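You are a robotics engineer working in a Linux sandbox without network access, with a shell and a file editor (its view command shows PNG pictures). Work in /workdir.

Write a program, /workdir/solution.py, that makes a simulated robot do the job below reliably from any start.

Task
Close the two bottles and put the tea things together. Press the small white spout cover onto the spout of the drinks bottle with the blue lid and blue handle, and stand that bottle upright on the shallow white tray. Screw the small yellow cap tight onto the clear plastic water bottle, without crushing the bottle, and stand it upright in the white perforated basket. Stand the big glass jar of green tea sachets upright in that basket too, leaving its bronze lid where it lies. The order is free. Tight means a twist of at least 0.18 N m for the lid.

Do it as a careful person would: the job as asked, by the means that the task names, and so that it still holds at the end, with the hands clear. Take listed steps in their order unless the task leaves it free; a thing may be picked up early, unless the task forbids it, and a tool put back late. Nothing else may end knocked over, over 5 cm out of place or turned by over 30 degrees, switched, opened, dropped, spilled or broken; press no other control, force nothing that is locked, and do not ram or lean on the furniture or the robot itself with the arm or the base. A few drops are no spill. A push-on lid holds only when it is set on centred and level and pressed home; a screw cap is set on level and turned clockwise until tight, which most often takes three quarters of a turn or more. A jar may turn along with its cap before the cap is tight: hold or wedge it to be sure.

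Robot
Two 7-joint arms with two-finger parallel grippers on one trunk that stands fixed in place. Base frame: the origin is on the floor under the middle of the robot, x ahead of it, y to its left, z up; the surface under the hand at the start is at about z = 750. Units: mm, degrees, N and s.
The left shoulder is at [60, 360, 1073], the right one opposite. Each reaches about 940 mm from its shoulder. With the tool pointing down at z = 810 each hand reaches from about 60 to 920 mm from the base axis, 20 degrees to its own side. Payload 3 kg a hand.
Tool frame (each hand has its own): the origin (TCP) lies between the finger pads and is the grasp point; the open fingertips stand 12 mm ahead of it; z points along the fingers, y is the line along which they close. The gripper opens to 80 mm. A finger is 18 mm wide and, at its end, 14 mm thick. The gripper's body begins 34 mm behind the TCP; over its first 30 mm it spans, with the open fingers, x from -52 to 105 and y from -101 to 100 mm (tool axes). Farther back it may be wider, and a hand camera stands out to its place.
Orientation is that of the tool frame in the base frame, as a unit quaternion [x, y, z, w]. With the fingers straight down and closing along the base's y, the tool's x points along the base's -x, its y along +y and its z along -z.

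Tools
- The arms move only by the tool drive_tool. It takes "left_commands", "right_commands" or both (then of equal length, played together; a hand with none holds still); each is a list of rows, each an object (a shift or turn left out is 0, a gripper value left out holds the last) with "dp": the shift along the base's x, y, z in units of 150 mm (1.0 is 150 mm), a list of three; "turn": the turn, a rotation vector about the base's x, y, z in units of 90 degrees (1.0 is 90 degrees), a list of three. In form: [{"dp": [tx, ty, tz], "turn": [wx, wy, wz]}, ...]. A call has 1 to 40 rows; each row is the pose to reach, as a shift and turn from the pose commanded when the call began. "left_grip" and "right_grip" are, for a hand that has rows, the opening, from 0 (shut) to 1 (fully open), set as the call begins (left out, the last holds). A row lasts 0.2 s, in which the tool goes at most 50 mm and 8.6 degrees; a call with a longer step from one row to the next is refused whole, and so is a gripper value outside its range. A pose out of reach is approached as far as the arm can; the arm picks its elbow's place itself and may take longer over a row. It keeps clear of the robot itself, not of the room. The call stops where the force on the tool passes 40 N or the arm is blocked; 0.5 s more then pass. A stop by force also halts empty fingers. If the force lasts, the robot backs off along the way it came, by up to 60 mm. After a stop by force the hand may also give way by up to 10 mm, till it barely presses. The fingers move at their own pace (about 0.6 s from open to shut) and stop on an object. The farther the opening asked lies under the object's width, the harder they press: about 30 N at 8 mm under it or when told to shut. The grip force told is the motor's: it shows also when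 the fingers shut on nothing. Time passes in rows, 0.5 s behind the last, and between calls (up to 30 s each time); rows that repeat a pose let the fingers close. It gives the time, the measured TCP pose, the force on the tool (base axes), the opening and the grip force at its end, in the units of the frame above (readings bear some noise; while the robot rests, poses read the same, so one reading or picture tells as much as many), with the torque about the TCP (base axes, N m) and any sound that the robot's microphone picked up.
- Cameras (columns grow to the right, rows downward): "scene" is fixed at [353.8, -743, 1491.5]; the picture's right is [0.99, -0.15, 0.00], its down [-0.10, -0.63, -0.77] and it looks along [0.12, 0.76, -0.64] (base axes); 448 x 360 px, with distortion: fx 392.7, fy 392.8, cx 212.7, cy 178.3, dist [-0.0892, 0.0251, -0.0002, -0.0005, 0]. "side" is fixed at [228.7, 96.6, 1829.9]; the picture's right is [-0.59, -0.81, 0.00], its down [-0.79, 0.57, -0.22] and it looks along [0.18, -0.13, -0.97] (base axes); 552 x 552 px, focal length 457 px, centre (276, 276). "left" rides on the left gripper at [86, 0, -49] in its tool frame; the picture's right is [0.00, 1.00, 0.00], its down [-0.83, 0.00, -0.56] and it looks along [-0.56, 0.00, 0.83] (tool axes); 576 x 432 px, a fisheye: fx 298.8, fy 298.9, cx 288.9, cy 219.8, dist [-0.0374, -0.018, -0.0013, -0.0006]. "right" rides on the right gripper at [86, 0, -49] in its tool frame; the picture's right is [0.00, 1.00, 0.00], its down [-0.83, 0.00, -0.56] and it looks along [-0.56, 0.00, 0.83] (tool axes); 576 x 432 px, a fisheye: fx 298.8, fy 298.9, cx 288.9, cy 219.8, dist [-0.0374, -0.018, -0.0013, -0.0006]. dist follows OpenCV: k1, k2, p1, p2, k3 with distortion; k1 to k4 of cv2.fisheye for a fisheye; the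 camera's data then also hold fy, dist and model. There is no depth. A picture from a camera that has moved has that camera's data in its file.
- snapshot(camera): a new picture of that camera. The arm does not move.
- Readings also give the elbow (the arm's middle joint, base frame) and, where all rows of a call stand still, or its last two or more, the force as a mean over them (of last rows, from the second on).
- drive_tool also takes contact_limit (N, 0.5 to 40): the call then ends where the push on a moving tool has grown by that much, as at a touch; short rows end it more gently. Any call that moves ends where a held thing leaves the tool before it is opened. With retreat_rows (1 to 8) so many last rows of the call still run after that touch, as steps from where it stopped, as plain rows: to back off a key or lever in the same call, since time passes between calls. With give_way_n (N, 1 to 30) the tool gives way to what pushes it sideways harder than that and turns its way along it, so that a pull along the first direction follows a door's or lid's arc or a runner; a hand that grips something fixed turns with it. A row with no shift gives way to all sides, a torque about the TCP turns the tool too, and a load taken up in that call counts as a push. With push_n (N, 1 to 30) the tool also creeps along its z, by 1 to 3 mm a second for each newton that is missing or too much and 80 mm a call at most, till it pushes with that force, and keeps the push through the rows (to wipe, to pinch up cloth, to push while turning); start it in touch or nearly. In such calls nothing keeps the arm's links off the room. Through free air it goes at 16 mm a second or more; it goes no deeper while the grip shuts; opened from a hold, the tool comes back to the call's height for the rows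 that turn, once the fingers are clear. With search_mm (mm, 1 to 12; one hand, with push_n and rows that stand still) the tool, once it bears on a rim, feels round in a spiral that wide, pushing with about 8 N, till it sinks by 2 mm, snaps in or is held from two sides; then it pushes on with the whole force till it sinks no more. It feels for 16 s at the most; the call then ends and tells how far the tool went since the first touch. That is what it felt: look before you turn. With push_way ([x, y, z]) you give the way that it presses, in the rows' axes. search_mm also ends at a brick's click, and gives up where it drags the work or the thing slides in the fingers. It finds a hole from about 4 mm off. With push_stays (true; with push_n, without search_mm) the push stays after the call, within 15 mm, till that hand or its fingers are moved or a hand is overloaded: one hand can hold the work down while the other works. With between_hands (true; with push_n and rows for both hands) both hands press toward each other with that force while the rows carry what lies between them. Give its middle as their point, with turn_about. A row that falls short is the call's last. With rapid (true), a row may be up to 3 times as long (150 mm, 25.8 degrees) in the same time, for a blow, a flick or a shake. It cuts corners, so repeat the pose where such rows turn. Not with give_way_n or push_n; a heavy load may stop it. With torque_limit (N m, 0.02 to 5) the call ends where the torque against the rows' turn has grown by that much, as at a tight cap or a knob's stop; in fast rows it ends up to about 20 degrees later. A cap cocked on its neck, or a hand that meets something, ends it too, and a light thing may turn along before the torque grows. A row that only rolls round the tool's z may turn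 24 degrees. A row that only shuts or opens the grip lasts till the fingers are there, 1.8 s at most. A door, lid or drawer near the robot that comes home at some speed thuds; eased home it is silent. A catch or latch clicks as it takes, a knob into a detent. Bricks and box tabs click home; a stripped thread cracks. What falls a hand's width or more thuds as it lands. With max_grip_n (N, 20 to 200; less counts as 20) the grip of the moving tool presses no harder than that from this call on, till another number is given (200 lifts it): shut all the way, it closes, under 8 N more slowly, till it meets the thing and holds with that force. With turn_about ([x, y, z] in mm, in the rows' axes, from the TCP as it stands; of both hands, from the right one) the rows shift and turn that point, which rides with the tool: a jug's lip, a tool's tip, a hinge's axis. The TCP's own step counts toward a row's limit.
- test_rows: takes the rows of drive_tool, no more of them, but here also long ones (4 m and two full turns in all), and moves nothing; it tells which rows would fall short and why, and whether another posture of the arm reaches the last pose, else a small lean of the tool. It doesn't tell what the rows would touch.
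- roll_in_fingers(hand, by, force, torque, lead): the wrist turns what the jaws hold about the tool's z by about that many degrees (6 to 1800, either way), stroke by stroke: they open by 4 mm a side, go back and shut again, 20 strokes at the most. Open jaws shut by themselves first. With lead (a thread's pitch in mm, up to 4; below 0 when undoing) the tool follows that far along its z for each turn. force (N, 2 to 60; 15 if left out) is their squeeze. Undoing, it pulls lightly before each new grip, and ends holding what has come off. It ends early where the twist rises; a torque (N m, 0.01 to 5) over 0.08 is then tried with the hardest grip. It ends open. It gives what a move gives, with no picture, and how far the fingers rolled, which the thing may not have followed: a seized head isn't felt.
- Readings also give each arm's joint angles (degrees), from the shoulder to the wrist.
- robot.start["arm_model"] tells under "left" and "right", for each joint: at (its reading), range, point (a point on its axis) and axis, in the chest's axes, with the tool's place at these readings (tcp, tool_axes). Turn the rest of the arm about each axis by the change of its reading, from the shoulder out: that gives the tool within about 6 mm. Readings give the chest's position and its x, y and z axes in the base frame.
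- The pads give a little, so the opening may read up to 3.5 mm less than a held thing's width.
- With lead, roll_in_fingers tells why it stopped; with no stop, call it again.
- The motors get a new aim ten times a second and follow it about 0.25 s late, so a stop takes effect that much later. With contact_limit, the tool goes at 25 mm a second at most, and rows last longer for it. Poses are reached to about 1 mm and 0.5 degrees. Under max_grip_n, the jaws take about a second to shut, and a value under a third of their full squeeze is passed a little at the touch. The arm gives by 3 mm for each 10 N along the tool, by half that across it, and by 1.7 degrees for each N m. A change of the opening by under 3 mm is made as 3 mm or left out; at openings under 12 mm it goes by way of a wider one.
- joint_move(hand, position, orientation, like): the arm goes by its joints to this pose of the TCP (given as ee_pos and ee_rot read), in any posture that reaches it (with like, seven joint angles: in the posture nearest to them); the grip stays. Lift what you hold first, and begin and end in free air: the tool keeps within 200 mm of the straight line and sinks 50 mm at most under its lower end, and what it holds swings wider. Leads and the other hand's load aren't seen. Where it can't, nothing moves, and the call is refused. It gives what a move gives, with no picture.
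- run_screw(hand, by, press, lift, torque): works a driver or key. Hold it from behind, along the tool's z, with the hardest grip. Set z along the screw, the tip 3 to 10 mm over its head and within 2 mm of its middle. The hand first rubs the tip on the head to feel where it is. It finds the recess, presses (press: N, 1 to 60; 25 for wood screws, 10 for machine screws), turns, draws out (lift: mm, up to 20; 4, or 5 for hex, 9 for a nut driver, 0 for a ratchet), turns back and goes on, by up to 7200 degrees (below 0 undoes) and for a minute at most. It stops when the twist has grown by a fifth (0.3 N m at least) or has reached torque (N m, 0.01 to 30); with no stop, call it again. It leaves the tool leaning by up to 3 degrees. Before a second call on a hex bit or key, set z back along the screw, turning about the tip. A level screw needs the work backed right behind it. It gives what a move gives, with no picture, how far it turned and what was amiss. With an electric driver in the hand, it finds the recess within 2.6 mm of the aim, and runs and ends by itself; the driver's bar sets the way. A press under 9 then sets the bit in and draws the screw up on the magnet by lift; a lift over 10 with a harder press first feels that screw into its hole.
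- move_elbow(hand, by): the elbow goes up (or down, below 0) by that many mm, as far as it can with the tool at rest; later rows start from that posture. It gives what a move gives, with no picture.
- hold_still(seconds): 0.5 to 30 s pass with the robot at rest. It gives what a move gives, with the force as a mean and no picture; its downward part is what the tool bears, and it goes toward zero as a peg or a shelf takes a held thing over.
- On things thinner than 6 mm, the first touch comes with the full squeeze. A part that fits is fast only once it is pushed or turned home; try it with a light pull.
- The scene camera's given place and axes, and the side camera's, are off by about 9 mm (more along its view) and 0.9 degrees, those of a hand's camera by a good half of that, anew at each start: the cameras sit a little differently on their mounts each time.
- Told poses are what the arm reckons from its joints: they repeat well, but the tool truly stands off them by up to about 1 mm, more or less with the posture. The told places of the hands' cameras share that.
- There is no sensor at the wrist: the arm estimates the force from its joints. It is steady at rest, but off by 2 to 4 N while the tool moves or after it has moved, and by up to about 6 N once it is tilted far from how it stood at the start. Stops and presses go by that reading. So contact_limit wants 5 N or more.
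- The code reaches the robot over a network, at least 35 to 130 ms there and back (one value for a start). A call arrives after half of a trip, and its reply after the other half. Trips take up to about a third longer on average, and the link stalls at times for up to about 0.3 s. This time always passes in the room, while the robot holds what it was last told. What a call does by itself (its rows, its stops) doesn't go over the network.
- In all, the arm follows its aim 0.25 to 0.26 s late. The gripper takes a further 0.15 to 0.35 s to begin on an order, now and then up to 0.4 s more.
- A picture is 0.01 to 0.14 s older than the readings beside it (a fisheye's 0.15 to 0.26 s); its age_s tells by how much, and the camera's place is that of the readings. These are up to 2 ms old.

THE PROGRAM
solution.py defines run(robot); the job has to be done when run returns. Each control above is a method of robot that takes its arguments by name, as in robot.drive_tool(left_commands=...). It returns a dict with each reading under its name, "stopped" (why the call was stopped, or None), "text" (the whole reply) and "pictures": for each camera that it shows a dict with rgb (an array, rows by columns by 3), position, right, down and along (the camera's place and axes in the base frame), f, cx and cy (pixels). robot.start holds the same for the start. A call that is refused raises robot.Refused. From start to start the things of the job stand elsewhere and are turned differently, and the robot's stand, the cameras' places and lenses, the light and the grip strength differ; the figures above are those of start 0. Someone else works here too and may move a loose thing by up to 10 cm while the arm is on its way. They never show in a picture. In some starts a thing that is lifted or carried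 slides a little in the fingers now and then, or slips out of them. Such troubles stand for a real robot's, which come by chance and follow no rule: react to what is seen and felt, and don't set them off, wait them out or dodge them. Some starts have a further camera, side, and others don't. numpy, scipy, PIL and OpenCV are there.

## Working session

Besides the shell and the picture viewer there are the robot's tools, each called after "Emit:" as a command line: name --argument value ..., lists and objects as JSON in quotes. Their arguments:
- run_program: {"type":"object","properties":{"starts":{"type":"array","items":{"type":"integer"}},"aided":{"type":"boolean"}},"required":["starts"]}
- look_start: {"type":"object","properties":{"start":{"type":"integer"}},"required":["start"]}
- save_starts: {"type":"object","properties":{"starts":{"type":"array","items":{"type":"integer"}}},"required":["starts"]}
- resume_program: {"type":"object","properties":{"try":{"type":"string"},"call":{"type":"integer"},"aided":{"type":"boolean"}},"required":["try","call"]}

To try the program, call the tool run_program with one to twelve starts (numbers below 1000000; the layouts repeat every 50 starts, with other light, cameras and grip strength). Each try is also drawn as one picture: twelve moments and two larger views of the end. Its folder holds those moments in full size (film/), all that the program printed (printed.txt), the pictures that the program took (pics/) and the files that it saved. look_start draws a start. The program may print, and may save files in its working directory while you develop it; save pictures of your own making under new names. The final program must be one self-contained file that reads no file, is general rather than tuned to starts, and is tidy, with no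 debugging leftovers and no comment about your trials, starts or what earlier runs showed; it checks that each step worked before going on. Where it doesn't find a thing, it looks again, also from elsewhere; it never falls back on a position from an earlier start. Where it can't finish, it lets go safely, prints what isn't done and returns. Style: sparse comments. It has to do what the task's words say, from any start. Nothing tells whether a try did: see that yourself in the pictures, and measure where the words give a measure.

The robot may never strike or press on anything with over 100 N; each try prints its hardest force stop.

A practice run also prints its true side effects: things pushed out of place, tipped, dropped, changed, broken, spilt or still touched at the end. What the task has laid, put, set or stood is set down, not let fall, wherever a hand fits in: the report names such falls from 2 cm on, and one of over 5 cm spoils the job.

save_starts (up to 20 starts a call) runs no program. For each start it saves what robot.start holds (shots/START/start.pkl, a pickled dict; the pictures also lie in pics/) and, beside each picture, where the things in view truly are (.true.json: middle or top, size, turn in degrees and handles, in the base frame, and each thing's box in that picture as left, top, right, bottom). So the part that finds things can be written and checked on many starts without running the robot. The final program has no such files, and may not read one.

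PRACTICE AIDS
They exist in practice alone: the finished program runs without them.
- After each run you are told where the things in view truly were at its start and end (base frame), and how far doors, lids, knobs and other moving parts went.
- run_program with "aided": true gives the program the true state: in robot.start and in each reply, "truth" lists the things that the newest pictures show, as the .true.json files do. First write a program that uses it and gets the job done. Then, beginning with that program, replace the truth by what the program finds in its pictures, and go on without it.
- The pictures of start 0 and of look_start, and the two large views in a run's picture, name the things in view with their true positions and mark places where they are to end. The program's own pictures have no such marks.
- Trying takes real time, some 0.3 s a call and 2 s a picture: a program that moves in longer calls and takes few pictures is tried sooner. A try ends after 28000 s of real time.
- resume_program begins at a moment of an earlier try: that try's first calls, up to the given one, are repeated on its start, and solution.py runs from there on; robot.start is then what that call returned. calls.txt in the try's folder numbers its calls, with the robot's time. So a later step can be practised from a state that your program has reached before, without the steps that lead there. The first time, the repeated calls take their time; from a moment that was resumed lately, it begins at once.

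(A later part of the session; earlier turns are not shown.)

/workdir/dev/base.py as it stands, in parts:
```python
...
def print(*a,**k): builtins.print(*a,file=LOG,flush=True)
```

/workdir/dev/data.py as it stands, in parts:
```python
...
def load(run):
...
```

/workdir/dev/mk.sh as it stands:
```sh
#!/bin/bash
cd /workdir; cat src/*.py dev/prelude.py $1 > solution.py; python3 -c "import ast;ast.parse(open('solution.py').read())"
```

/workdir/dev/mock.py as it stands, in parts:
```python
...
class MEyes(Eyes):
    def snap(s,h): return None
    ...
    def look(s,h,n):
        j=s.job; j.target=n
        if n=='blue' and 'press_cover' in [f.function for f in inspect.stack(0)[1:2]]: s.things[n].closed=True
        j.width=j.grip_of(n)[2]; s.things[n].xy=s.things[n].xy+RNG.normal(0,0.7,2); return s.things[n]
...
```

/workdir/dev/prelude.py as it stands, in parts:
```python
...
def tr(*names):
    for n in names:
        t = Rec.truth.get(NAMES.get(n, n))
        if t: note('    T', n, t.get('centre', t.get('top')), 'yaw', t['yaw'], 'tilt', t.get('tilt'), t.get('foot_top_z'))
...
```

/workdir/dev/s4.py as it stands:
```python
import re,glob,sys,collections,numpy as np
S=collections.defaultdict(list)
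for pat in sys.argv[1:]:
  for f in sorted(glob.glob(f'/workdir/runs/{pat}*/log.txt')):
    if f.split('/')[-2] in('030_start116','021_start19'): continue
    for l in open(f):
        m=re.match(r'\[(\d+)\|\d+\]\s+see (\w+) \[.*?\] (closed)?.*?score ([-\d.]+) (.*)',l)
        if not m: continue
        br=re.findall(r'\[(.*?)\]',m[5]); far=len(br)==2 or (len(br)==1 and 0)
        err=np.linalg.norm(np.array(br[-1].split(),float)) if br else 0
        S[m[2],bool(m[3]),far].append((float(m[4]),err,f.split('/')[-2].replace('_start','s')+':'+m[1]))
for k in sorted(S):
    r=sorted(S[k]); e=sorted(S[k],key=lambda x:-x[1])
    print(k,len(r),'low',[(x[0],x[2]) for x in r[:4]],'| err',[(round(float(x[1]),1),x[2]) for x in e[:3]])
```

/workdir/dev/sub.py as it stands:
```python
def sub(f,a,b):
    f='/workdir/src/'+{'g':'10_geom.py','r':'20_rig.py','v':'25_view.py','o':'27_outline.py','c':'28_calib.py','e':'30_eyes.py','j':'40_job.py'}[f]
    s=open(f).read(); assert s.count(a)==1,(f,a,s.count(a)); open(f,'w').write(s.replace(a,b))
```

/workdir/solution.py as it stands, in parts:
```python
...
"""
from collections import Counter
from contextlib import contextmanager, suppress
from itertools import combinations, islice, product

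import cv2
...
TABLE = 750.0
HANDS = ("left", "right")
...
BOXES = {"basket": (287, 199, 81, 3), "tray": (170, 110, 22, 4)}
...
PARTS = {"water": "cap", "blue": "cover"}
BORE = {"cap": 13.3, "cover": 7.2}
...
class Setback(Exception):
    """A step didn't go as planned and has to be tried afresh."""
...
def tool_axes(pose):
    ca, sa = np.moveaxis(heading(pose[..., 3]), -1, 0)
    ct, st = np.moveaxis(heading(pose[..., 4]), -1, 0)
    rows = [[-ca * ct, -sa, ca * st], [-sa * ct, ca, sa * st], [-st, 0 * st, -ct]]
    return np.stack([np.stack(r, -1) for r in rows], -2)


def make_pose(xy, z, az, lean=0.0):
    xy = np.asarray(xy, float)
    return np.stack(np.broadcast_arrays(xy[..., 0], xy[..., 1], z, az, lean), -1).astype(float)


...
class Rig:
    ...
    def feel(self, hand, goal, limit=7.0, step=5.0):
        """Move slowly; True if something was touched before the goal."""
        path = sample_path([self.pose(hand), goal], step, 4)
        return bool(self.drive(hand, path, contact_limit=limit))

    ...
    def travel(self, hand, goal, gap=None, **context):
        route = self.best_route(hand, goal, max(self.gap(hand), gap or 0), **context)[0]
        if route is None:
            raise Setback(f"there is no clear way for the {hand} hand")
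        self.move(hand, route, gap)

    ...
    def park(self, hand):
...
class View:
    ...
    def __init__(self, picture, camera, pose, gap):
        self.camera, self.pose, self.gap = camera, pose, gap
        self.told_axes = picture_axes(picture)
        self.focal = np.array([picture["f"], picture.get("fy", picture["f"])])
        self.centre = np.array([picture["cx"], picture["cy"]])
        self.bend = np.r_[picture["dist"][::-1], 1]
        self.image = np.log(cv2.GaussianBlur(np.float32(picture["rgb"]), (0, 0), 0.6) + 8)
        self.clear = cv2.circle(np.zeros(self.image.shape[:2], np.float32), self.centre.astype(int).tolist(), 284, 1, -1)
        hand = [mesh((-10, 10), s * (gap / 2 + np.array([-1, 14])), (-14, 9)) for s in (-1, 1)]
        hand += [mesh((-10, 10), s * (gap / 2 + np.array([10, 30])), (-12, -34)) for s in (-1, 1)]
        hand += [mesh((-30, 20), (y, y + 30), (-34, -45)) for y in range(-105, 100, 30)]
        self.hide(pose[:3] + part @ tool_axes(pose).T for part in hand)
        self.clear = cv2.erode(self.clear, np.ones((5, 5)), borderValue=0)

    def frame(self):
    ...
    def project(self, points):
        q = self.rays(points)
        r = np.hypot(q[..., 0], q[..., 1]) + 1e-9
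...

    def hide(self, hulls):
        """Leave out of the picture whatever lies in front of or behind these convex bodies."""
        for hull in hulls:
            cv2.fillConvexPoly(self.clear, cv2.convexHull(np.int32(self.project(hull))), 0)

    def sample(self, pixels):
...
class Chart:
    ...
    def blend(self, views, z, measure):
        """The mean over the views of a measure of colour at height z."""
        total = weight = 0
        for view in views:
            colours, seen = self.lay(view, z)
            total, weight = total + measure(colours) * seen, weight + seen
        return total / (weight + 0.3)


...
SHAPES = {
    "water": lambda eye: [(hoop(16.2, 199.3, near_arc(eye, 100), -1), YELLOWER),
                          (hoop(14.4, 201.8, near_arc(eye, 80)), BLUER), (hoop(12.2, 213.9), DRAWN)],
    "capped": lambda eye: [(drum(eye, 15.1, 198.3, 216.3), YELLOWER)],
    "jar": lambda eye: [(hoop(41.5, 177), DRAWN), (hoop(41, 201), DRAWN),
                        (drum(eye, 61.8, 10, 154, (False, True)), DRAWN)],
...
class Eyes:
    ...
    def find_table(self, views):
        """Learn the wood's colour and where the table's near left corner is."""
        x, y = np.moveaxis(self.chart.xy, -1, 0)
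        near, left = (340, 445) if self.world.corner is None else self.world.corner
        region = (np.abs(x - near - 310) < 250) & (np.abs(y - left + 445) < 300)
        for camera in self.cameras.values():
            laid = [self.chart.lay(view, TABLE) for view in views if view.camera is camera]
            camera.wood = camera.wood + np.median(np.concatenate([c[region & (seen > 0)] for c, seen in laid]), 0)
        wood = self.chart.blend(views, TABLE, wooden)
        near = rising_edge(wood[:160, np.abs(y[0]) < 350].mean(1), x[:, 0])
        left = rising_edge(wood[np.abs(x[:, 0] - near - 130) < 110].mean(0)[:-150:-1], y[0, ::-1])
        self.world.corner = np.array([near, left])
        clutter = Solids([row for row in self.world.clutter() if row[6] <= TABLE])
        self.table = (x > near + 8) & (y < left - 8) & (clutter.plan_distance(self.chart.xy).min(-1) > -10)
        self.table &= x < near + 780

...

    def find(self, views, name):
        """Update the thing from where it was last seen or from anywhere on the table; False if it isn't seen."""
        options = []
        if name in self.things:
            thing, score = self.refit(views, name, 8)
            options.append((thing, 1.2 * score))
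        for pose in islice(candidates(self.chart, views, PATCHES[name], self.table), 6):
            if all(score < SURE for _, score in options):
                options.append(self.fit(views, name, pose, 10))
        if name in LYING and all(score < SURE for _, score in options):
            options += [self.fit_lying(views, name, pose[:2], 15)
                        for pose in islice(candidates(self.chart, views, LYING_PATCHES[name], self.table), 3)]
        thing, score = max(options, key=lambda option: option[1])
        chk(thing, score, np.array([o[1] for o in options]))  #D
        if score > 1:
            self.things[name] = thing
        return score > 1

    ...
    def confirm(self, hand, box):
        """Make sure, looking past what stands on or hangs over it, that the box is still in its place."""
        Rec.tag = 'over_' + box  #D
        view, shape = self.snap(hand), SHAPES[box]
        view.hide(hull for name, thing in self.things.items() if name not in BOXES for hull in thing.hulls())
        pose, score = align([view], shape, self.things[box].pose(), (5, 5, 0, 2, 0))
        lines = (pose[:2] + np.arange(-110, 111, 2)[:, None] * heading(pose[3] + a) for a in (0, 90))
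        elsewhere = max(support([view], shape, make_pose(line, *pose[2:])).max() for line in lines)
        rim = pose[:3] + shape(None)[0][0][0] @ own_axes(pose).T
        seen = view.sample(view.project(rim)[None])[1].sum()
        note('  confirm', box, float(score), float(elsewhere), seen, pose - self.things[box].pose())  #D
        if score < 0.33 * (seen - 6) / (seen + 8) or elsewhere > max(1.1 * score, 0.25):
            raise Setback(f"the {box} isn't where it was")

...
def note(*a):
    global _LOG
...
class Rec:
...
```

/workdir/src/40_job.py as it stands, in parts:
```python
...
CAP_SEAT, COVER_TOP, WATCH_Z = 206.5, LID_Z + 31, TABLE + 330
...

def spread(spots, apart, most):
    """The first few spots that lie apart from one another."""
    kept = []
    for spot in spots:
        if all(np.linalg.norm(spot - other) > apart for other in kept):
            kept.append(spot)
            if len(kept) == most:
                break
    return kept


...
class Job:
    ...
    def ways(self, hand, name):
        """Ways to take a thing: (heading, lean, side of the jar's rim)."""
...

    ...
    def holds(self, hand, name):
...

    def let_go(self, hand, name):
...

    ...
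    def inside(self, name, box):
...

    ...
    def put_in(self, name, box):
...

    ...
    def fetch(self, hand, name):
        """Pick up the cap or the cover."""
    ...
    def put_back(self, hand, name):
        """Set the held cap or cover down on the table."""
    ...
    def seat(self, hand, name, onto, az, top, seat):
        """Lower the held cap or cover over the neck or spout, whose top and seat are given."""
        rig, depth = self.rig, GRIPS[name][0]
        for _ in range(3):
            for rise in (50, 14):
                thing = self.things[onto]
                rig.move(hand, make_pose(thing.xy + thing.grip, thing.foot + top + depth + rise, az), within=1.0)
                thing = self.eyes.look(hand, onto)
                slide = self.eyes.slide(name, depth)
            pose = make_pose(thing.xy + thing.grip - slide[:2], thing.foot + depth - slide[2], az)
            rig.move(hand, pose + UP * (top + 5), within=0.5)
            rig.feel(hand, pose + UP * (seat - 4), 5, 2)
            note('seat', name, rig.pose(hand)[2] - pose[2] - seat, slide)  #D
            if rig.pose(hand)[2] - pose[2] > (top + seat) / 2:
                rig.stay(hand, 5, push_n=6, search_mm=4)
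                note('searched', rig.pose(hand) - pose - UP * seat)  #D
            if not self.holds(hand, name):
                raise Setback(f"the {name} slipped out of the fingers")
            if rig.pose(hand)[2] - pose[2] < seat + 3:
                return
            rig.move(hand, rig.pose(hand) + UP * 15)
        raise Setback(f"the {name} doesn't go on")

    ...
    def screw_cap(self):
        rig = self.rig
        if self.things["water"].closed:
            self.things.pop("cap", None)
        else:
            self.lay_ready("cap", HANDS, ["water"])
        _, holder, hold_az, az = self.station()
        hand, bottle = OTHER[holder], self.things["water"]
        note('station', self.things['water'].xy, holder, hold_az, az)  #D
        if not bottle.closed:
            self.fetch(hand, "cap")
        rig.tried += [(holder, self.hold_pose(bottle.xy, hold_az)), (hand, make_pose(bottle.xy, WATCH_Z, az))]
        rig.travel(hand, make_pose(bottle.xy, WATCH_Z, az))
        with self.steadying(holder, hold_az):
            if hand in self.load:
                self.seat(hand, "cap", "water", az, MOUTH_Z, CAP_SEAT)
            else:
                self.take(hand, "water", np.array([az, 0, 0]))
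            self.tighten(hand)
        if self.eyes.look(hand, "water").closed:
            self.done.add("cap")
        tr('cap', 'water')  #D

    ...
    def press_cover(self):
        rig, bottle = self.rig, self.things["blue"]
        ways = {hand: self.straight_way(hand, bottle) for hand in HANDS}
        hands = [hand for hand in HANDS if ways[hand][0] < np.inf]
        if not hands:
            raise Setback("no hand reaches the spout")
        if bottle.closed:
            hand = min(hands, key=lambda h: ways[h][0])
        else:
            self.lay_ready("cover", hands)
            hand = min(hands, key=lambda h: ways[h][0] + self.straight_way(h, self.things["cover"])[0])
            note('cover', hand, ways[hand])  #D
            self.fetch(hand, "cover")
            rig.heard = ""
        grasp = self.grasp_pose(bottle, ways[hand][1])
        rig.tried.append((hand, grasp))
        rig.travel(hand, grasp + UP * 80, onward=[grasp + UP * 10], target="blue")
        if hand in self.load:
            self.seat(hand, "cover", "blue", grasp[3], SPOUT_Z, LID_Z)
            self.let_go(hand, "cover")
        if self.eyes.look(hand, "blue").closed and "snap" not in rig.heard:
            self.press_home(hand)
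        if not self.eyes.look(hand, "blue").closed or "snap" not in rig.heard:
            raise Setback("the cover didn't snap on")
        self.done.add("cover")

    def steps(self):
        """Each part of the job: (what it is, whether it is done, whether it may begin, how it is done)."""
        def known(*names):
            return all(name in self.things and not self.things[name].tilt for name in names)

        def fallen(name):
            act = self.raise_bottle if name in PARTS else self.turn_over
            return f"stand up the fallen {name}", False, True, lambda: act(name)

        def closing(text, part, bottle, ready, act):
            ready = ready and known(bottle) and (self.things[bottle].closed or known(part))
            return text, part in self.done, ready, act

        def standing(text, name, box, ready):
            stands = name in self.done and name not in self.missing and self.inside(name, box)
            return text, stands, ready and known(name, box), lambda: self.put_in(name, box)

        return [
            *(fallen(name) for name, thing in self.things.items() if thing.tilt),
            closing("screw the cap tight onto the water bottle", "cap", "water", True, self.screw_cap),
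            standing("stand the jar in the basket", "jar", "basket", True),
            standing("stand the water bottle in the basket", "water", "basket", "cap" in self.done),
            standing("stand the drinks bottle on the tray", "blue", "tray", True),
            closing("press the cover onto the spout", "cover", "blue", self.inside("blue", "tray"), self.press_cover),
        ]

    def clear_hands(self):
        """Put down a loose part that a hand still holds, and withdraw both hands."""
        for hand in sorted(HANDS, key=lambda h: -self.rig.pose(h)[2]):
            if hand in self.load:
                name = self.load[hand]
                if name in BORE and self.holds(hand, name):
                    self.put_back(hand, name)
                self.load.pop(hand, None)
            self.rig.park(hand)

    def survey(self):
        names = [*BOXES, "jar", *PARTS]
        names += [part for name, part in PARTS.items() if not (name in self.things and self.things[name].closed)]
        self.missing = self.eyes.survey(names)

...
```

```bash
cd /workdir && grep -n -v "water/capped\|blue/spout\|hollow\|unwind\|same/rev" runs/029_start106/log.txt | cut -c1-200 | awk -F'[][|]' '$2>=124' | head -70
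```

```text
62:[124|297]   see basket [ 467.  -420.9]   score 1.68 [1.7] [ 1.  -0.9] 0.5
63:[124|297]   see tray [570.1 253.6]   score 2.96 [3.] [0.1 0.6] -0.0
64:[124|297]   see jar [ 605.2 -216.4]   score 2.18 [0.3 2.2] [-0.8 -2.4] 
66:[124|297]   see water [500.   20.1] closed  score 4.03 [4.] [1.  0.1] 
67:[124|297]   see blue [ 679.5 -286.1]   score 2.12 [2.1] [ 4.9 -3.3] -1.0
68:[124|297]   see cover [640.6  -9.6]   score 2.26 [2.3] [0.6 0.4] 
69:[124|297] STEP stand the jar in the basket
70:[124|297] transfer jar right [0. 0. 1.] [0. 0. 1.] [ 605.2 -216.4] [ 458.  -376.8]
71:[126|304]   see jar [ 605.7 -213. ]   score 1.74 [-0.3  1. ] 
72:[130|315] MOVED blue bottle lid [681.0, -285.0, 922.0] -> [668.0, -276.0, 920.0] yaw 22.0 22.0 tilt 0 L [259.6, 529.3, 1150.3] R [458.4, -338.6, 1065.8]
73:[131|315]   confirm basket 0.51 0.51 53.0 [-1.  -0.4  0.  -0.6  0. ]
74:[133|320] set down jar True [0.4 0.8 1.9 0.  0.1] 3.7
76:[155|362]   see basket [ 466.7 -420. ]   score 1.48 [ 1.5  1.2  0.5 -0.1  0.2  0.   0.2] [0.7 0. ] 0.2
77:[155|362]   see tray [570.5 253.7]   score 2.9 [2.9] [0.5 0.7] 0.1
78:[155|362]   see jar [ 458.2 -375.3]   score 2.49 [2.5] [-0.8 -0.3] 
80:[155|362]   see water [500.3  20.4] closed  score 4.01 [4.] [1.3 0.4] 
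81:[155|362]   see blue [ 668.5 -277.1]   score 2.67 [2.7] [0.9 0.7] -1.0
82:[155|362]   see cover [640.6  -9.5]   score 2.27 [2.3] [0.6 0.5] 
83:[155|362] STEP stand the water bottle in the basket
84:[155|362] transfer water right [30.  0.  0.] [30.  0.  0.] [500.3  20.4] [ 480.1 -487.7]
86:[157|370]   see water [498.6  19.1] closed  score 2.12 [-0.4 -0.9] 
87:[163|386]   confirm basket 0.6 0.6 51.0 [-0.9  0.8  0.   0.   0. ]
88:[165|392] set down water True [-0.3 -0.1  0.3 -0.1  0.2] 31.0
90:[187|438]   see basket [ 467.4 -420.4]   score 1.38 [ 1.4  1.2  0.5 -0.1  0.2  0.   0.4] [ 1.4 -0.4] 0.1
91:[187|438]   see tray [570.3 253.5]   score 2.95 [3.] [0.3 0.5] -0.1
92:[187|438]   see jar [ 459.2 -375.1]   score 2.54 [2.5] [ 0.2 -0.1] 
100:[187|438]   see water [ 878.  -215.8] closed TILT 90 yaw 91 score 0.51 [ 0.3 -0.1 -0.  -0.  -0.1 -0.1  0.3  0.5  0.5  0.4] [397.  270.2] 
101:[187|438]   see blue [ 668.5 -277.4]   score 2.72 [2.7] [0.8 0.3] -1.0
102:[187|438]   see cover [640.6  -9.8]   score 2.32 [2.3] [0.6 0.2] 
104:[197|471]   see water [ 481.1 -481.6] closed  score 2.92 [2.9] [0.1 4.4] 
105:[197|471] STEP stand the drinks bottle on the tray
106:[197|471] transfer blue right [30. 10.  0.] [30. 10.  0.] [ 668.5 -277.4] [570.3 253.5]
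108:[199|475]   see blue [ 667.7 -278.3]   score 2.71 [-1.2  0.5] -1.0
109:[207|492]   confirm tray 0.45 0.45 34.0 [-0.7 -0.4  0.   0.4  0. ]
110:[209|497] set down blue True [ 0.4  0.2 -0.1  0.2  0. ] 11.0
112:[231|544]   see basket [ 467.1 -418.5]   score 1.36 [ 1.4  1.1  0.1  0.4  0.1 -0.2 -0.2] [1.1 1.5] 0.1
113:[231|544]   see tray [570.2 253.1]   score 1.91 [1.9] [0.2 0.1] 0.9
114:[231|544]   see jar [ 459.3 -374.7]   score 2.42 [2.4] [0.3 0.3] 
122:[231|544]   see water [ 483.6 -472.8] closed  score 1.04 [ 1.  -0.1 -0.  -0.  -0.3  0.   0.3  0.5  0.4  0.4] [ 2.6 13.2] 
123:[231|544]   see blue [571.7 255.4]   score 2.52 [2.5] [-0.2  2.2] -1.2
124:[231|544]   see cover [640.8  -9.4]   score 2.34 [2.3] [0.8 0.6] 
125:[231|544] STEP press the cover onto the spout
126:[231|544] cover left (np.float64(0.08340794669661761), array([-30.,   0.,   0.]))
128:[233|555]   see cover [640.4  -9.9]   score 2.79 [0.4 0.1] 
130:[235|556]   see cover [639.8 -10.3]   score 2.63 [-0.2 -0.3] 
132:[241|565]   see blue [571.8 255. ]   score 2.76 [0.5 1.6] -1.2
133:[241|565]   slide cover [ 0.2 -0.1 -0.6] 0.5 true [-0.3  0.2 -1.1] 0
135:[244|567]   see blue [571.6 254.9]   score 1.86 [0.3 1.5] -1.2
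136:[244|567]   slide cover [ 0.   0.  -0.5] 0.46 true [ 0.   0.5 -0.9] 0
137:[246|572] seat cover 0.8 [ 0.  0. -0.]
139:[249|575]   see blue [572.  255.1] closed  score 1.79 [1.  1.4] -1.2
140:[252|581] touch [576.8 249.8 968.  -29.9   0. ] left [577.4 249.5 968.3 -29.9  -0.1] F [-0.8, 0.4, 0.5] M [-0.1, -0.05, 0.03] gap 0.0 gf 20.4 q [ -5   5  17 129  -2  46 -16] stopped in row 11 (lef
141:[252|581]     T cover [576.0, 250.0, 940.0] yaw -88.0 tilt 0 [925.0, 956.0]
142:[253|583] HEARD ['heard: snap']
143:[253|583] push15 heard: snap left [577.7 249.5 967.  -29.9   0.1] F [-2.0, 1.2, 15.4] M [-0.01, 0.06, 0.02] gap 0.0 gf 20.7 q [ -5   5  17 129  -2  46 -16] 
144:[253|583]     T cover [577.0, 250.0, 939.0] yaw -88.0 tilt 0 [923.0, 955.0]
146:[257|587]   see blue [572.2 255.1] closed  score 2.05 [1.4 1.2] -1.2
149:[279|636]   see basket [ 466.8 -421. ]   score 1.38 [ 1.4  1.1  0.   0.4  0.2 -0.2 -0. ] [ 0.8 -1. ] 0.3
150:[279|636]   see tray [570.1 252.5]   score 1.98 [2.] [ 0.1 -0.5] 0.6
151:[279|636]   see jar [ 458.8 -375.9]   score 2.46 [2.5] [-0.2 -0.9] 
153:[279|636]   see water [ 479.1 -484.2] closed  score 1.66 [1.7] [-1.9  1.8] 
154:[279|636]   see blue [572.  254.7] closed  score 2.5 [2.5] [1.2 0.8] -1.2
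```

View /workdir/runs/029_start106/film.png

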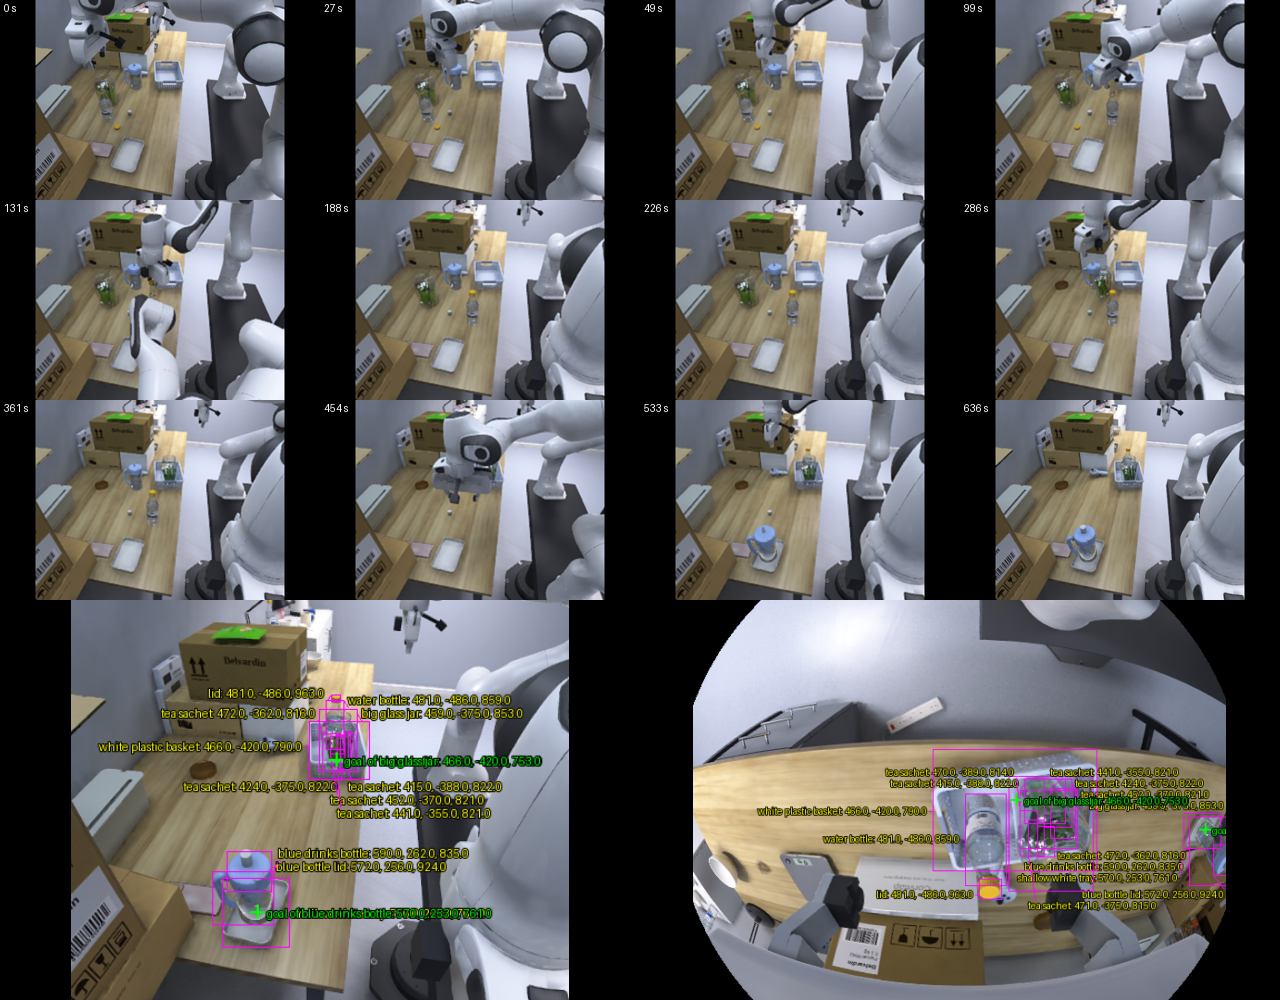

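```bash
cd /workdir && grep -H "  slide " runs/02[0-9]*/log.txt runs/030*/log.txt | awk '{t=$NF; if (t!="0" && t!="None" && t!="1") print}' | cut -c1-170; echo; grep -h "rolled" runs/02[0-9]*/log.txt runs/030*/log.txt | awk '{print $3}' | sort -n | uniq -c | tr '\n' ' '; echo; grep -h " twist [0-9-]" runs/029*/log.txt runs/030*/log.txt | cut -c1-100 | head -60
```

```text
      1 2.0       7 222.0       4 232.0       1 241.0       3 242.0       4 244.0       3 252.0       7 254.0       4 259.0       3 263.0       5 264.0       1 265.0       2 268.0       2 269.0 
[73|181] twist 0.25 0.28 [450.1 294.5 968.3   9.2  -0.7] 30.6
[74|182] twist 0.2 0.2 [449.8 293.8 968.4   6.   -0.6] 30.6
[75|184] twist 0.12 0.31 [449.8 294.3 968.2   3.1  -0.6] 30.4
[76|186] twist 0.36 0.44 [449.6 294.5 968.2   0.3  -0.7] 30.4
[67|181] twist 0.44 0.52 [423.3  92.8 967.3  13.4   0. ] 30.6
[66|178] twist 0.46 0.42 [450.8  18.2 967.5  13.7   0.1] 30.4
[68|185] twist 0.22 0.39 [523.9 369.7 968.   10.7  -0.5] 30.4
[69|186] twist 0.21 0.33 [524.  369.7 968.    7.5  -0.6] 30.6
[70|188] twist 0.28 0.38 [523.9 369.7 968.    4.6  -0.4] 30.6
[71|189] twist 0.29 0.43 [524.  369.9 968.    1.7  -0.7] 30.4
[72|191] twist 0.38 0.53 [524.1 370.1 968.   -1.1  -0.6] 30.4
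[66|184] twist 0.36 0.25 [447.   46.8 967.4 128.   -0.3] 30.7
[70|200] twist 0.32 0.44 [ 446.7  372.3  969.7 -169.2   -0.2] 30.8
[68|171] twist 0.53 0.5 [498.7  19.6 967.8  12.3  -0.1] 30.5
[68|183] twist 0.3 0.25 [472.1  44.8 968.3 130.2  -0.2] 30.8
[69|184] twist 0.34 0.2 [472.   44.8 968.3 127.3  -0.2] 30.8
[64|176] twist 0.49 0.41 [471.3 144.1 969.2 -57.2  -0.2] 30.6
[68|192] twist 0.71 0.61 [574.9 266.6 969.5 -47.5   0.6] 30.6
[382|921] twist 0.53 0.69 [447.2  46.4 967.8  14.1  -0.6] 31.0
[101|240] twist 0.03 0.23 [ 624.4   -6.6  968.3 -169.1   -0.6] 30.7
[102|241] twist 0.18 0.34 [ 624.5   -6.8  968.2 -171.9   -0.6] 30.7
[103|243] twist 0.2 0.37 [ 624.6   -6.9  968.2 -174.8   -0.7] 30.4
[104|244] twist 0.14 0.4 [ 624.7   -6.8  968.2 -178.1   -0.7] 30.4
[105|246] twist 0.21 0.45 [ 624.6   -6.9  968.2 -181.1   -0.7] 30.4
[106|248] twist 0.22 0.42 [ 624.6   -7.   968.2 -183.9   -0.7] 30.4
[107|249] twist 0.11 0.36 [ 624.5   -7.3  968.2 -187.2   -0.7] 30.4
[108|251] twist 0.07 0.07 [ 624.1   -7.3  968.3 -190.3   -0.7] 30.4
[307|698] twist 0.61 0.54 [ 624.8   -8.9  962.9 -113.3   -0.2] 30.4
[93|250] twist 0.28 0.5 [599.4 316.8 968.4   9.9   0.1] 30.6
[94|252] twist 0.5 0.49 [599.8 316.9 968.4   7.2  -0.1] 30.2
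[67|179] twist 0.34 0.39 [450.6 296.7 967.6 127.8  -0.5] 30.9
[68|194] twist 0.25 0.21 [473.7 245.7 967.  -48.5  -0.5] 30.4
[69|196] twist 0.56 0.44 [474.2 245.7 967.5 -51.2  -0.7] 30.4
[65|181] twist 0.51 0.49 [572.3 348.  967.5   9.6   0.2] 30.4
[68|176] twist 0.46 0.09 [ 597.7   -8.9  967.9 -167.5    0.3] 30.8
[66|188] twist 0.29 0.08 [523.4 143.1 968.  -48.2  -0.4] 30.4
[67|189] twist 0.62 0.45 [523.4 143.3 968.  -50.9  -0.4] 30.4
[64|178] twist 0.38 0.36 [ 574.1 -155.8  966.8   13.3   -0.2] 30.8
[68|182] twist 0.39 0.23 [623.4 320.8 967.3   6.7   0.3] 30.5
[65|175] twist 0.28 0.39 [496.  -81.  968.8  12.    0.2] 30.9
[66|177] twist 0.33 0.18 [496.  -80.9 968.5   9.1   0.2] 30.9
[64|182] twist 0.24 0.41 [423.8 294.8 968.  131.   -0.2] 30.6
[65|184] twist 0.43 0.56 [423.4 294.8 968.1 128.3  -0.6] 30.6
[66|188] twist 0.48 0.47 [499.9 -29.5 967.7 103.9  -0.5] 30.8
[69|192] twist 0.42 0.27 [545.5 291.7 967.3 -51.    0.6] 30.4
```

```bash
cd /workdir && grep -H "  slide " runs/02[0-9]*/log.txt runs/030*/log.txt | python3 -c "
import sys,re,numpy as np
for l in sys.stdin:
    b=re.findall(r'\[([-\d. ]+)\]',l)
    if len(b)>=2:
        s,t=np.array(b[0].split(),float),np.array(b[1].split(),float)
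        if np.linalg.norm(t)>2 or np.linalg.norm(s)>2: print(l.strip()[:150])
"; python3 dev/s4.py 029 030 | cut -c1-150 | grep "0)"
```

```text
runs/020_start12/log.txt:[58|141]   slide cap [-2.  -2.  -1.9] 0.5 true [-0.9 -0.5 -0.2] 0
runs/020_start12/log.txt:[60|142]   slide cap [-1.3 -1.3 -1. ] 0.48 true [-0.7 -1.3  0. ] 0
runs/020_start14/log.txt:[61|144]   slide cap [-0.3 -0.3 -0.5] 0.49 true [-2.2 -1.2  0.7] 0
runs/020_start15/log.txt:[59|141]   slide cap [-0.4 -0.4  0.5] 0.53 true [-1.4 -1.9  0.3] 1
runs/020_start15/log.txt:[61|143]   slide cap [-1.1 -1.1 -0.4] 0.47 true [-1.2 -2.   0.7] 0
runs/020_start9/log.txt:[62|156]   slide cap [-1.3 -1.3 -2.4] 0.49 true [-0.9  0.2 -0.4] 0
runs/020_start9/log.txt:[66|160]   slide cap [-0.8 -0.8 -1.9] 0.46 true [-0.6 -0.6 -0.6] 0
runs/021_start11/log.txt:[57|134]   slide cap [ 0.4  0.4 -0.6] 0.52 true [1.8 1.  0.5] 0
runs/021_start17/log.txt:[58|142]   slide cap [-1.2 -1.2 -1.2] 0.52 true [-0.5  0.1  0.3] 0
runs/021_start17/log.txt:[205|496]   slide cover [-0.8  0.4 -0.4] 0.39 true [-2.1 -0.2  0.3] 0
runs/021_start21/log.txt:[57|140]   slide cap [-1.4 -1.4 -3. ] 0.49 true [-1.  -1.7 -1.9] 0
runs/021_start21/log.txt:[59|141]   slide cap [-1.1 -1.1 -3. ] 0.42 true [-0.5 -1.1 -2.3] 1
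runs/028_start55/log.txt:[263|619]   slide cover [-5.6 -3.2  3. ] 0.4 true [ 0.  -0.1  0.2] 1
runs/029_start107/log.txt:[232|562]   slide cover [-2.4  0.   2.5] 0.38 true [-2.1  0.1  0.8] 0
runs/029_start107/log.txt:[235|564]   slide cover [-2.4  0.   2.6] 0.36 true [-1.5 -0.8  0.6] 0
runs/029_start108/log.txt:[56|131]   slide cap [-0.5 -0.5 -2. ] 0.51 true [-1.8 -1.4 -1.7] 0
runs/029_start108/log.txt:[58|132]   slide cap [-1.2 -1.2 -2.9] 0.46 true [-1.7 -1.6 -1.4] 0
runs/029_start109/log.txt:[60|147]   slide cap [ 0.3  0.3 -3. ] 0.52 true [-0.4 -0.7 -2.9] 0
runs/029_start109/log.txt:[62|148]   slide cap [-0.4 -0.4 -3.9] 0.47 true [-0.1 -0.6 -2.8] 0
runs/029_start62/log.txt:[237|585]   slide cover [ 8.7 -5.   7.1] 0.32 true [-0.2  0.8  0.4] 0
runs/030_start112/log.txt:[204|523]   slide cover [ 0.3 -0.2 -2.2] 0.2 true [ 0.8 -0.2 -0.7] 0
runs/030_start113/log.txt:[56|130]   slide cap [-2.  -2.  -2.1] 0.47 true [-0.7 -0.7 -0.1] 1
runs/030_start113/log.txt:[58|132]   slide cap [-2.2 -2.2 -2.2] 0.45 true [-1.3 -0.5 -0.2] 0
runs/030_start114/log.txt:[205|505]   slide cover [-2.9  1.7  2.5] 0.28 true [-0.1  0.9  0.7] 0
runs/030_start118/log.txt:[57|138]   slide cap [ 0.9  0.9 -1.9] 0.49 true [ 1.9  0.4 -1.1] 1
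runs/030_start118/log.txt:[59|140]   slide cap [ 0.7  0.7 -1.9] 0.49 true [ 1.   0.5 -1.1] 0
('blue', False, 0) 71 low [(1.49, '029s100:203'), (1.71, '029s102:198'), (1.78, '030s115:208'), (1.79, '030s112:206')] | err [(4.0, '029s107:190'), (3
('blue', True, 0) 46 low [(1.53, '030s117:207'), (1.58, '030s121:210'), (1.7, '030s110:232'), (1.72, '029s105:204')] | err [(3.4, '030s112:221'), (3.0
('cap', False, 0) 58 low [(1.79, '029s62:106'), (1.81, '029s62:79'), (1.87, '029s62:104'), (1.89, '030s113:44')] | err [(2.5, '029s108:44'), (2.3, '02
('cover', False, 0) 53 low [(1.11, '029s104:191'), (1.37, '029s104:189'), (1.63, '029s64:230'), (1.82, '030s121:196')] | err [(2.6, '029s108:185'), (2
('jar', False, 0) 24 low [(1.18, '030s113:90'), (1.4, '030s117:95'), (1.45, '030s114:100'), (1.48, '030s119:93')] | err [(5.5, '030s113:90'), (5.4, '0
('water', False, 0) 118 low [(1.68, '030s111:61'), (1.73, '029s107:58'), (1.78, '030s121:53'), (1.8, '030s115:52')] | err [(3.1, '029s102:60'), (2.9, 
('water', True, 0) 49 low [(1.82, '030s121:128'), (1.87, '030s110:99'), (1.89, '029s101:131'), (1.89, '030s118:71')] | err [(1.7, '030s117:73'), (1.6,
```

```bash
cd /workdir && for r in 028_start55 029_start62 030_start112 030_start114 029_start107; do echo $r; grep -E "slide cover|seat cover|searched" runs/$r/log.txt | cut -c1-150; done; grep -h "searched" runs/02*/log.txt runs/030*/log.txt | wc -l;  grep -h " seat " runs/02*/log.txt runs/030*/log.txt | awk '{print $3, int($4)}' | sort | uniq -c
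```

```text
028_start55
[263|619]   slide cover [-5.6 -3.2  3. ] 0.4 true [ 0.  -0.1  0.2] 1
[265|620]   slide cover [0.1 0.1 0.2] 0.43 true [ 0.2 -0.5  0.5] 0
[269|627] seat cover -0.4 [0. 0. 0.]
[432|982] searched [ 1.1  2.1  0.1 -0.1  0. ]
029_start62
[237|585]   slide cover [ 8.7 -5.   7.1] 0.32 true [-0.2  0.8  0.4] 0
[239|586]   slide cover [-0.4  0.2  1. ] 0.32 true [-0.1  0.3  0.4] 0
[241|591] seat cover -0.4 [-0.  0.  0.]
[378|889] searched [-0.2 -1.4  0.3  0.  -0.2]
030_start112
[64|153] searched [ 0.7  1.8 -0.2  0.2  0.2]
[204|523]   slide cover [ 0.3 -0.2 -2.2] 0.2 true [ 0.8 -0.2 -0.7] 0
[206|524]   slide cover [ 0.1 -0.1 -1.4] 0.42 true [ 0.   0.4 -0.8] 0
[208|530] seat cover 0.5 [ 0. -0. -0.]
030_start114
[64|144] searched [-0.8 -2.2  0.2 -0.1 -0.1]
[205|505]   slide cover [-2.9  1.7  2.5] 0.28 true [-0.1  0.9  0.7] 0
[207|506]   slide cover [-0.5  0.3  1.2] 0.34 true [-0.8  0.2  0.3] 0
[209|511] seat cover -1.1 [-0.  0.  0.]
029_start107
[64|143] searched [-1.4  1.5  0.  -0.4  0. ]
[232|562]   slide cover [-2.4  0.   2.5] 0.38 true [-2.1  0.1  0.8] 0
[235|564]   slide cover [-2.4  0.   2.6] 0.36 true [-1.5 -0.8  0.6] 0
[240|572] seat cover 1.92 [-2.4  0.   2.6]
22
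      6 cap -1
     18 cap 0
      1 cap 4
      1 cap 5
     18 cap 6
      2 cap 7
      2 cover -1
     40 cover 0
      2 cover 1
```

```bash
cd /workdir/dev && cat > /tmp/ed.py <<'EOF'
from sub import sub
sub('g','from contextlib import contextmanager, suppress\n','from contextlib import contextmanager, suppress\nfrom copy import copy\n')
sub('v','''        self.hide(pose[:3] + part @ tool_axes(pose).T for part in hand)
        self.clear = cv2.erode(self.clear, np.ones((5, 5)), borderValue=0)
''','''        past_hand = self.without(pose[:3] + part @ tool_axes(pose).T for part in hand)
        self.clear = cv2.erode(past_hand.clear, np.ones((5, 5)), borderValue=0)
''')
sub('v','''    def hide(self, hulls):
        """Leave out of the picture whatever lies in front of or behind these convex bodies."""
        for hull in hulls:
            cv2.fillConvexPoly(self.clear, cv2.convexHull(np.int32(self.project(hull))), 0)
''','''    def without(self, hulls):
        """The view less whatever lies in front of or behind these convex bodies."""
        view = copy(self)
        view.clear = self.clear.copy()
        for hull in hulls:
            cv2.fillConvexPoly(view.clear, cv2.convexHull(np.int32(self.project(hull))), 0)
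        return view
''')
sub('e','.min(-1) > -10)','.min(-1) > 8)')
sub('e','''    def find(self, views, name):
        """Update the thing from where it was last seen or from anywhere on the table; False if it isn't seen."""
        options = []
''','''    def past_things(self, views, but=()):
        """The views less what the known things take up in them."""
        hulls = [hull for name, thing in self.things.items() if name not in but for hull in thing.hulls()]
        return [view.without(hulls) for view in views]

    def find(self, views, name):
        """Update the thing from where it was last seen or from anywhere on the table; False if it isn't seen."""
        options = []
        if name in BORE:
            views = self.past_things(views, BORE)
''')
sub('e','''        for view in views:
            for thing in self.things.values():
                view.hide(thing.hulls())
        covered = self.chart.blend(views, TABLE + 10,''','''        covered = self.chart.blend(self.past_things(views), TABLE + 10,''')
sub('e','''        view, shape = self.snap(hand), SHAPES[box]
        view.hide(hull for name, thing in self.things.items() if name not in BOXES for hull in thing.hulls())
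''','''        view, shape = self.past_things([self.snap(hand)], BOXES)[0], SHAPES[box]
''')
sub('j','''                thing = self.eyes.look(hand, onto)
                slide = self.eyes.slide(name, depth)
''','''                thing = self.eyes.look(hand, onto)
            slide = self.eyes.slide(name, depth)
''')
sub('j','''            self.things.pop("cap", None)
        else:
            self.lay_ready''','''            self.things.pop("cap", None)
        if "cap" in self.things:
            self.lay_ready''')
sub('j','''        if not bottle.closed:
            self.fetch(hand, "cap")
''','''        if "cap" in self.things:
            self.fetch(hand, "cap")
''')
sub('j','''        rig.travel(hand, make_pose(bottle.xy, WATCH_Z, az))
''','''        rig.travel(hand, make_pose(bottle.xy, WATCH_Z, az))
        if hand not in self.load and not self.eyes.look(hand, "water").closed:
            raise Setback("the cap is nowhere to be seen")
''')
sub('j','''        if bottle.closed:
            hand = min(hands, key=lambda h: ways[h][0])
''','''        if bottle.closed or "cover" not in self.things:
            hand = min(hands, key=lambda h: ways[h][0])
''')
a=open('/workdir/src/40_job.py').read(); i=a.index('    def steps(self):')
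open('/workdir/src/40_job.py','w').write(a[:i]+'''    def steps(self):
        """The parts of the job, in their usual order."""
        def upright(*names):
            return all(name in self.things and not self.things[name].tilt for name in names)

        def fallen(name):
            act = self.raise_bottle if name in PARTS else self.turn_over
            return Step(f"stand up the fallen {name}", name, False, True, lambda: act(name))

        def closing(text, bottle, ready, act):
            part = PARTS[bottle]
            ready = ready and upright(bottle) and (upright(part) or part not in self.things)
            return Step(text, bottle, part in self.done, ready, act)

        def standing(text, name, box, ready):
            stands = name in self.done and name not in self.missing and self.inside(name, box)
            return Step(text, name, stands, ready and upright(name, box), lambda: self.put_in(name, box))

        return [
            *(fallen(name) for name, thing in self.things.items() if thing.tilt),
            closing("screw the cap tight onto the water bottle", "water", True, self.screw_cap),
            standing("stand the jar in the basket", "jar", "basket", True),
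            standing("stand the water bottle in the basket", "water", "basket", "cap" in self.done),
            standing("stand the drinks bottle on the tray", "blue", "tray", True),
            closing("press the cover onto the spout", "blue", self.inside("blue", "tray"), self.press_cover),
        ]

    def release(self, hand):
        """Lower what the hand holds until it bears on something, and let go."""
        pose = self.rig.pose(hand)
        self.rig.feel(hand, np.r_[pose[:2], TABLE + 14, pose[3:]], 6)
        self.let_go(hand, self.load[hand])

    def clear_hands(self):
        """Put down what a hand still holds, and withdraw both hands."""
        for hand in sorted(HANDS, key=lambda h: -self.rig.pose(h)[2]):
            name = self.load.get(hand)
            if name and not self.holds(hand, name):
                del self.load[hand]
            elif name in BORE:
                self.put_back(hand, name)
            elif name:
                self.release(hand)
            self.rig.park(hand)

    def survey(self):
        """Look the table over; returns the tall things whose place is no longer known."""
        names = [*BOXES, "jar", *PARTS]
        names += [part for name, part in PARTS.items() if not (name in self.things and self.things[name].closed)]
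        self.missing = self.eyes.survey(names)
        return {"jar", *PARTS}.intersection(self.missing) - self.done

    def work(self):
        """Look, take the next step, and look again; while a tall thing is lost, only go after that."""
        tries = Counter()
        while max(tries["clear the hands"], tries["find what is lost"]) < 4:
            text = "clear the hands"
            try:
                if self.things:
                    self.clear_hands()
                lost = self.survey()
                tries["find what is lost"] += bool(lost)
                todo = [step for step in self.steps() if step.ready and not step.done and tries[step.text] < 9
                        and (step.thing in lost or not lost)]
                if not todo:
                    return
                step = min(todo, key=lambda s: tries[s.text] // 2)
                text = step.text
                note('STEP', text)  #D
                step.act()
            except Setback as why:
                note('SETBACK', why, _tb.format_exc().splitlines()[-4].strip())  #D
                print(f"setback ({text}): {why}")
            tries[text] += 1

    def run(self):
        try:
            self.work()
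        finally:
            for hand in HANDS:
                with suppress(Setback):
                    if hand in self.load:
                        self.release(hand)
                    if self.things:
                        self.rig.park(hand)
            for step in self.steps():
                if not step.done:
                    print("not done:", step.text)


def run(robot):
    robot = Rec(robot)  #D
    Job(robot).run()
''')
sub('g','from collections import Counter\n','from collections import Counter, namedtuple\n')
sub('j','''

def spread(spots''','''
Step = namedtuple("Step", "text thing done ready act")


def spread(spots''')
EOF
PYTHONPATH=. python3 /tmp/ed.py; sed -i 's/for v in vs: v.hide(\(.*\))$/vs=[v.without(\1) for v in vs]/' s2.py s3.py; cd ..; dev/mk.sh dev/empty.py; python3 dev/undef.py solution.py; cat dev/mm.sh; cat dev/e17.py; grep -n "hide(" dev/mock.py
```

```text
unused ['_time', 'load_job', 'run']
#!/bin/bash
# mm.sh FROM TO
cd /workdir/dev; export OMP_NUM_THREADS=1 OPENBLAS_NUM_THREADS=1
timeout 570 python3 mock.py $(seq $1 2 $2) > /tmp/m1.txt 2>&1 &
timeout 570 python3 mock.py $(seq $(($1+1)) 2 $2) > /tmp/m2.txt 2>&1; wait; cat /tmp/m1.txt /tmp/m2.txt | cut -c1-170


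def run(robot):
    """The whole job, but the drinks bottle and the capped water bottle are toppled once, where they can be raised."""
    rng = np.random.default_rng(int(sum(robot.start['left_ee_pos']) * 10))
    robot = Rec(robot); job = Job(robot); rig = job.rig
    fell, put_in = Counter(), job.put_in
    def toppling(n, box):
        if n != 'jar' and not fell[n]:
            fell[n] += 1; old = job.things[n]; S = job.world.solids([n])
            spots, spare = job.world.free_spots(45, [n])
            for spot in [old.xy] + spread(spots[np.argsort(np.linalg.norm(spots - (600, 0), axis=1) - 2 * spare)], 50, 8):
                for yaw in rng.permutation(np.arange(-180, 180, 15)):
                    t = Thing(n, spot + 230 * heading(yaw), yaw, closed=old.closed, tilt=90); c = np.array(t.columns())
                    if (S.plan_distance(c[:, :2]).min(-1) - c[:, 2]).min() < 12 or c[:, 0].min() < job.world.corner[0] + 40: continue
                    try: job.plan_raising(t)
                    except Setback: continue
                    for h in HANDS:
                        for az in HEADINGS * SIDE[h]:
                            s = -1 if abs(wrap(az - yaw)) < 8 else 1 if abs(wrap(az + 180 - yaw)) < 8 else 0
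                            g = make_pose(spot, TABLE + 190, az); e = g + np.r_[110 * heading(yaw), -5, 0, 33 * s]
                            if s and np.isfinite(rig.rate(h, np.array([g, e]), 50, solids=S)).all():
                                if spot is not old.xy: job.move_thing(n, [Thing(n, spot)])
                                g = job.take(h, n, np.array([az, 0, 0])); rig.glide(h, [g + np.r_[55 * heading(yaw), 8, 0, 16 * s], g + np.r_[110 * heading(yaw), -3, 0, 33 * s]])
                                job.let_go(h, n); tr(n); note('TOPPLED', n, t.xy, yaw); raise Setback('toppled on purpose')
        put_in(n, box)
    job.put_in = toppling
    job.run()
```

```bash
cd /workdir/dev && cat > /tmp/ed.py <<'EOF'
from sub import sub
sub('j','''        pose = self.rig.pose(hand)
        self.rig.feel(hand, np.r_[pose[:2], TABLE + 14, pose[3:]], 6)
        self.let_go(hand, self.load[hand])
''','''        name, pose = self.load.pop(hand, None), self.rig.pose(hand)
        if name and self.holds(hand, name):
            self.rig.feel(hand, np.r_[pose[:2], TABLE + 14, pose[3:]], 6)
            self.let_go(hand, name)
''')
sub('j','''            if name and not self.holds(hand, name):
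                del self.load[hand]
            elif name in BORE:
                self.put_back(hand, name)
            elif name:
                self.release(hand)
''','''            if name in BORE and self.holds(hand, name):
                self.put_back(hand, name)
            self.release(hand)
''')
sub('j','''                    if hand in self.load:
                        self.release(hand)
''','''                    self.release(hand)
''')
EOF
PYTHONPATH=. python3 /tmp/ed.py
cat > e18.py <<'EOF'


def run(robot):
    """Only the cap, which is taken with a leaning hand so that it goes on askew."""
    lean = [6, 10, 15, -12][int(round(sum(robot.start['left_ee_pos']) * 10)) % 4]
    robot = Rec(robot); job = Job(robot); rig = job.rig
    take, call = job.take, rig.call
    def take2(hand, name, way):
        if name == 'cap': way = np.array([way[0], lean, 0]); note('LEAN', lean)
        return take(hand, name, way)
    def call2(control, **kw):
        r = call(control, **kw)
        if control == 'roll_in_fingers': note('ROLLTEXT', [l for l in r['text'].splitlines() if not l.startswith(('left_', 'right_', 'chest', 'truth'))][:8], rig.pose(kw['hand']))
        return r
    job.take, rig.call = take2, call2
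    job.survey()
    try: job.screw_cap()
    except Setback as why: note('SETBACK', why)
    job.clear_hands(); note(job.done); tr('cap', 'water')
EOF
python3 - <<'EOF'
import pickle,glob
for n in range(0,12):
    try: s=pickle.load(open(f'/workdir/shots/{n}/start.pkl','rb')); print(n,[6,10,15,-12][int(round(sum(s['left_ee_pos'])*10))%4])
    except Exception as e: print(n,e)
EOF
cd ..; dev/mk.sh dev/e18.py
```

```text
0 -12
1 10
2 10
3 6
4 10
5 10
6 15
7 10
8 -12
9 15
10 10
11 10
```

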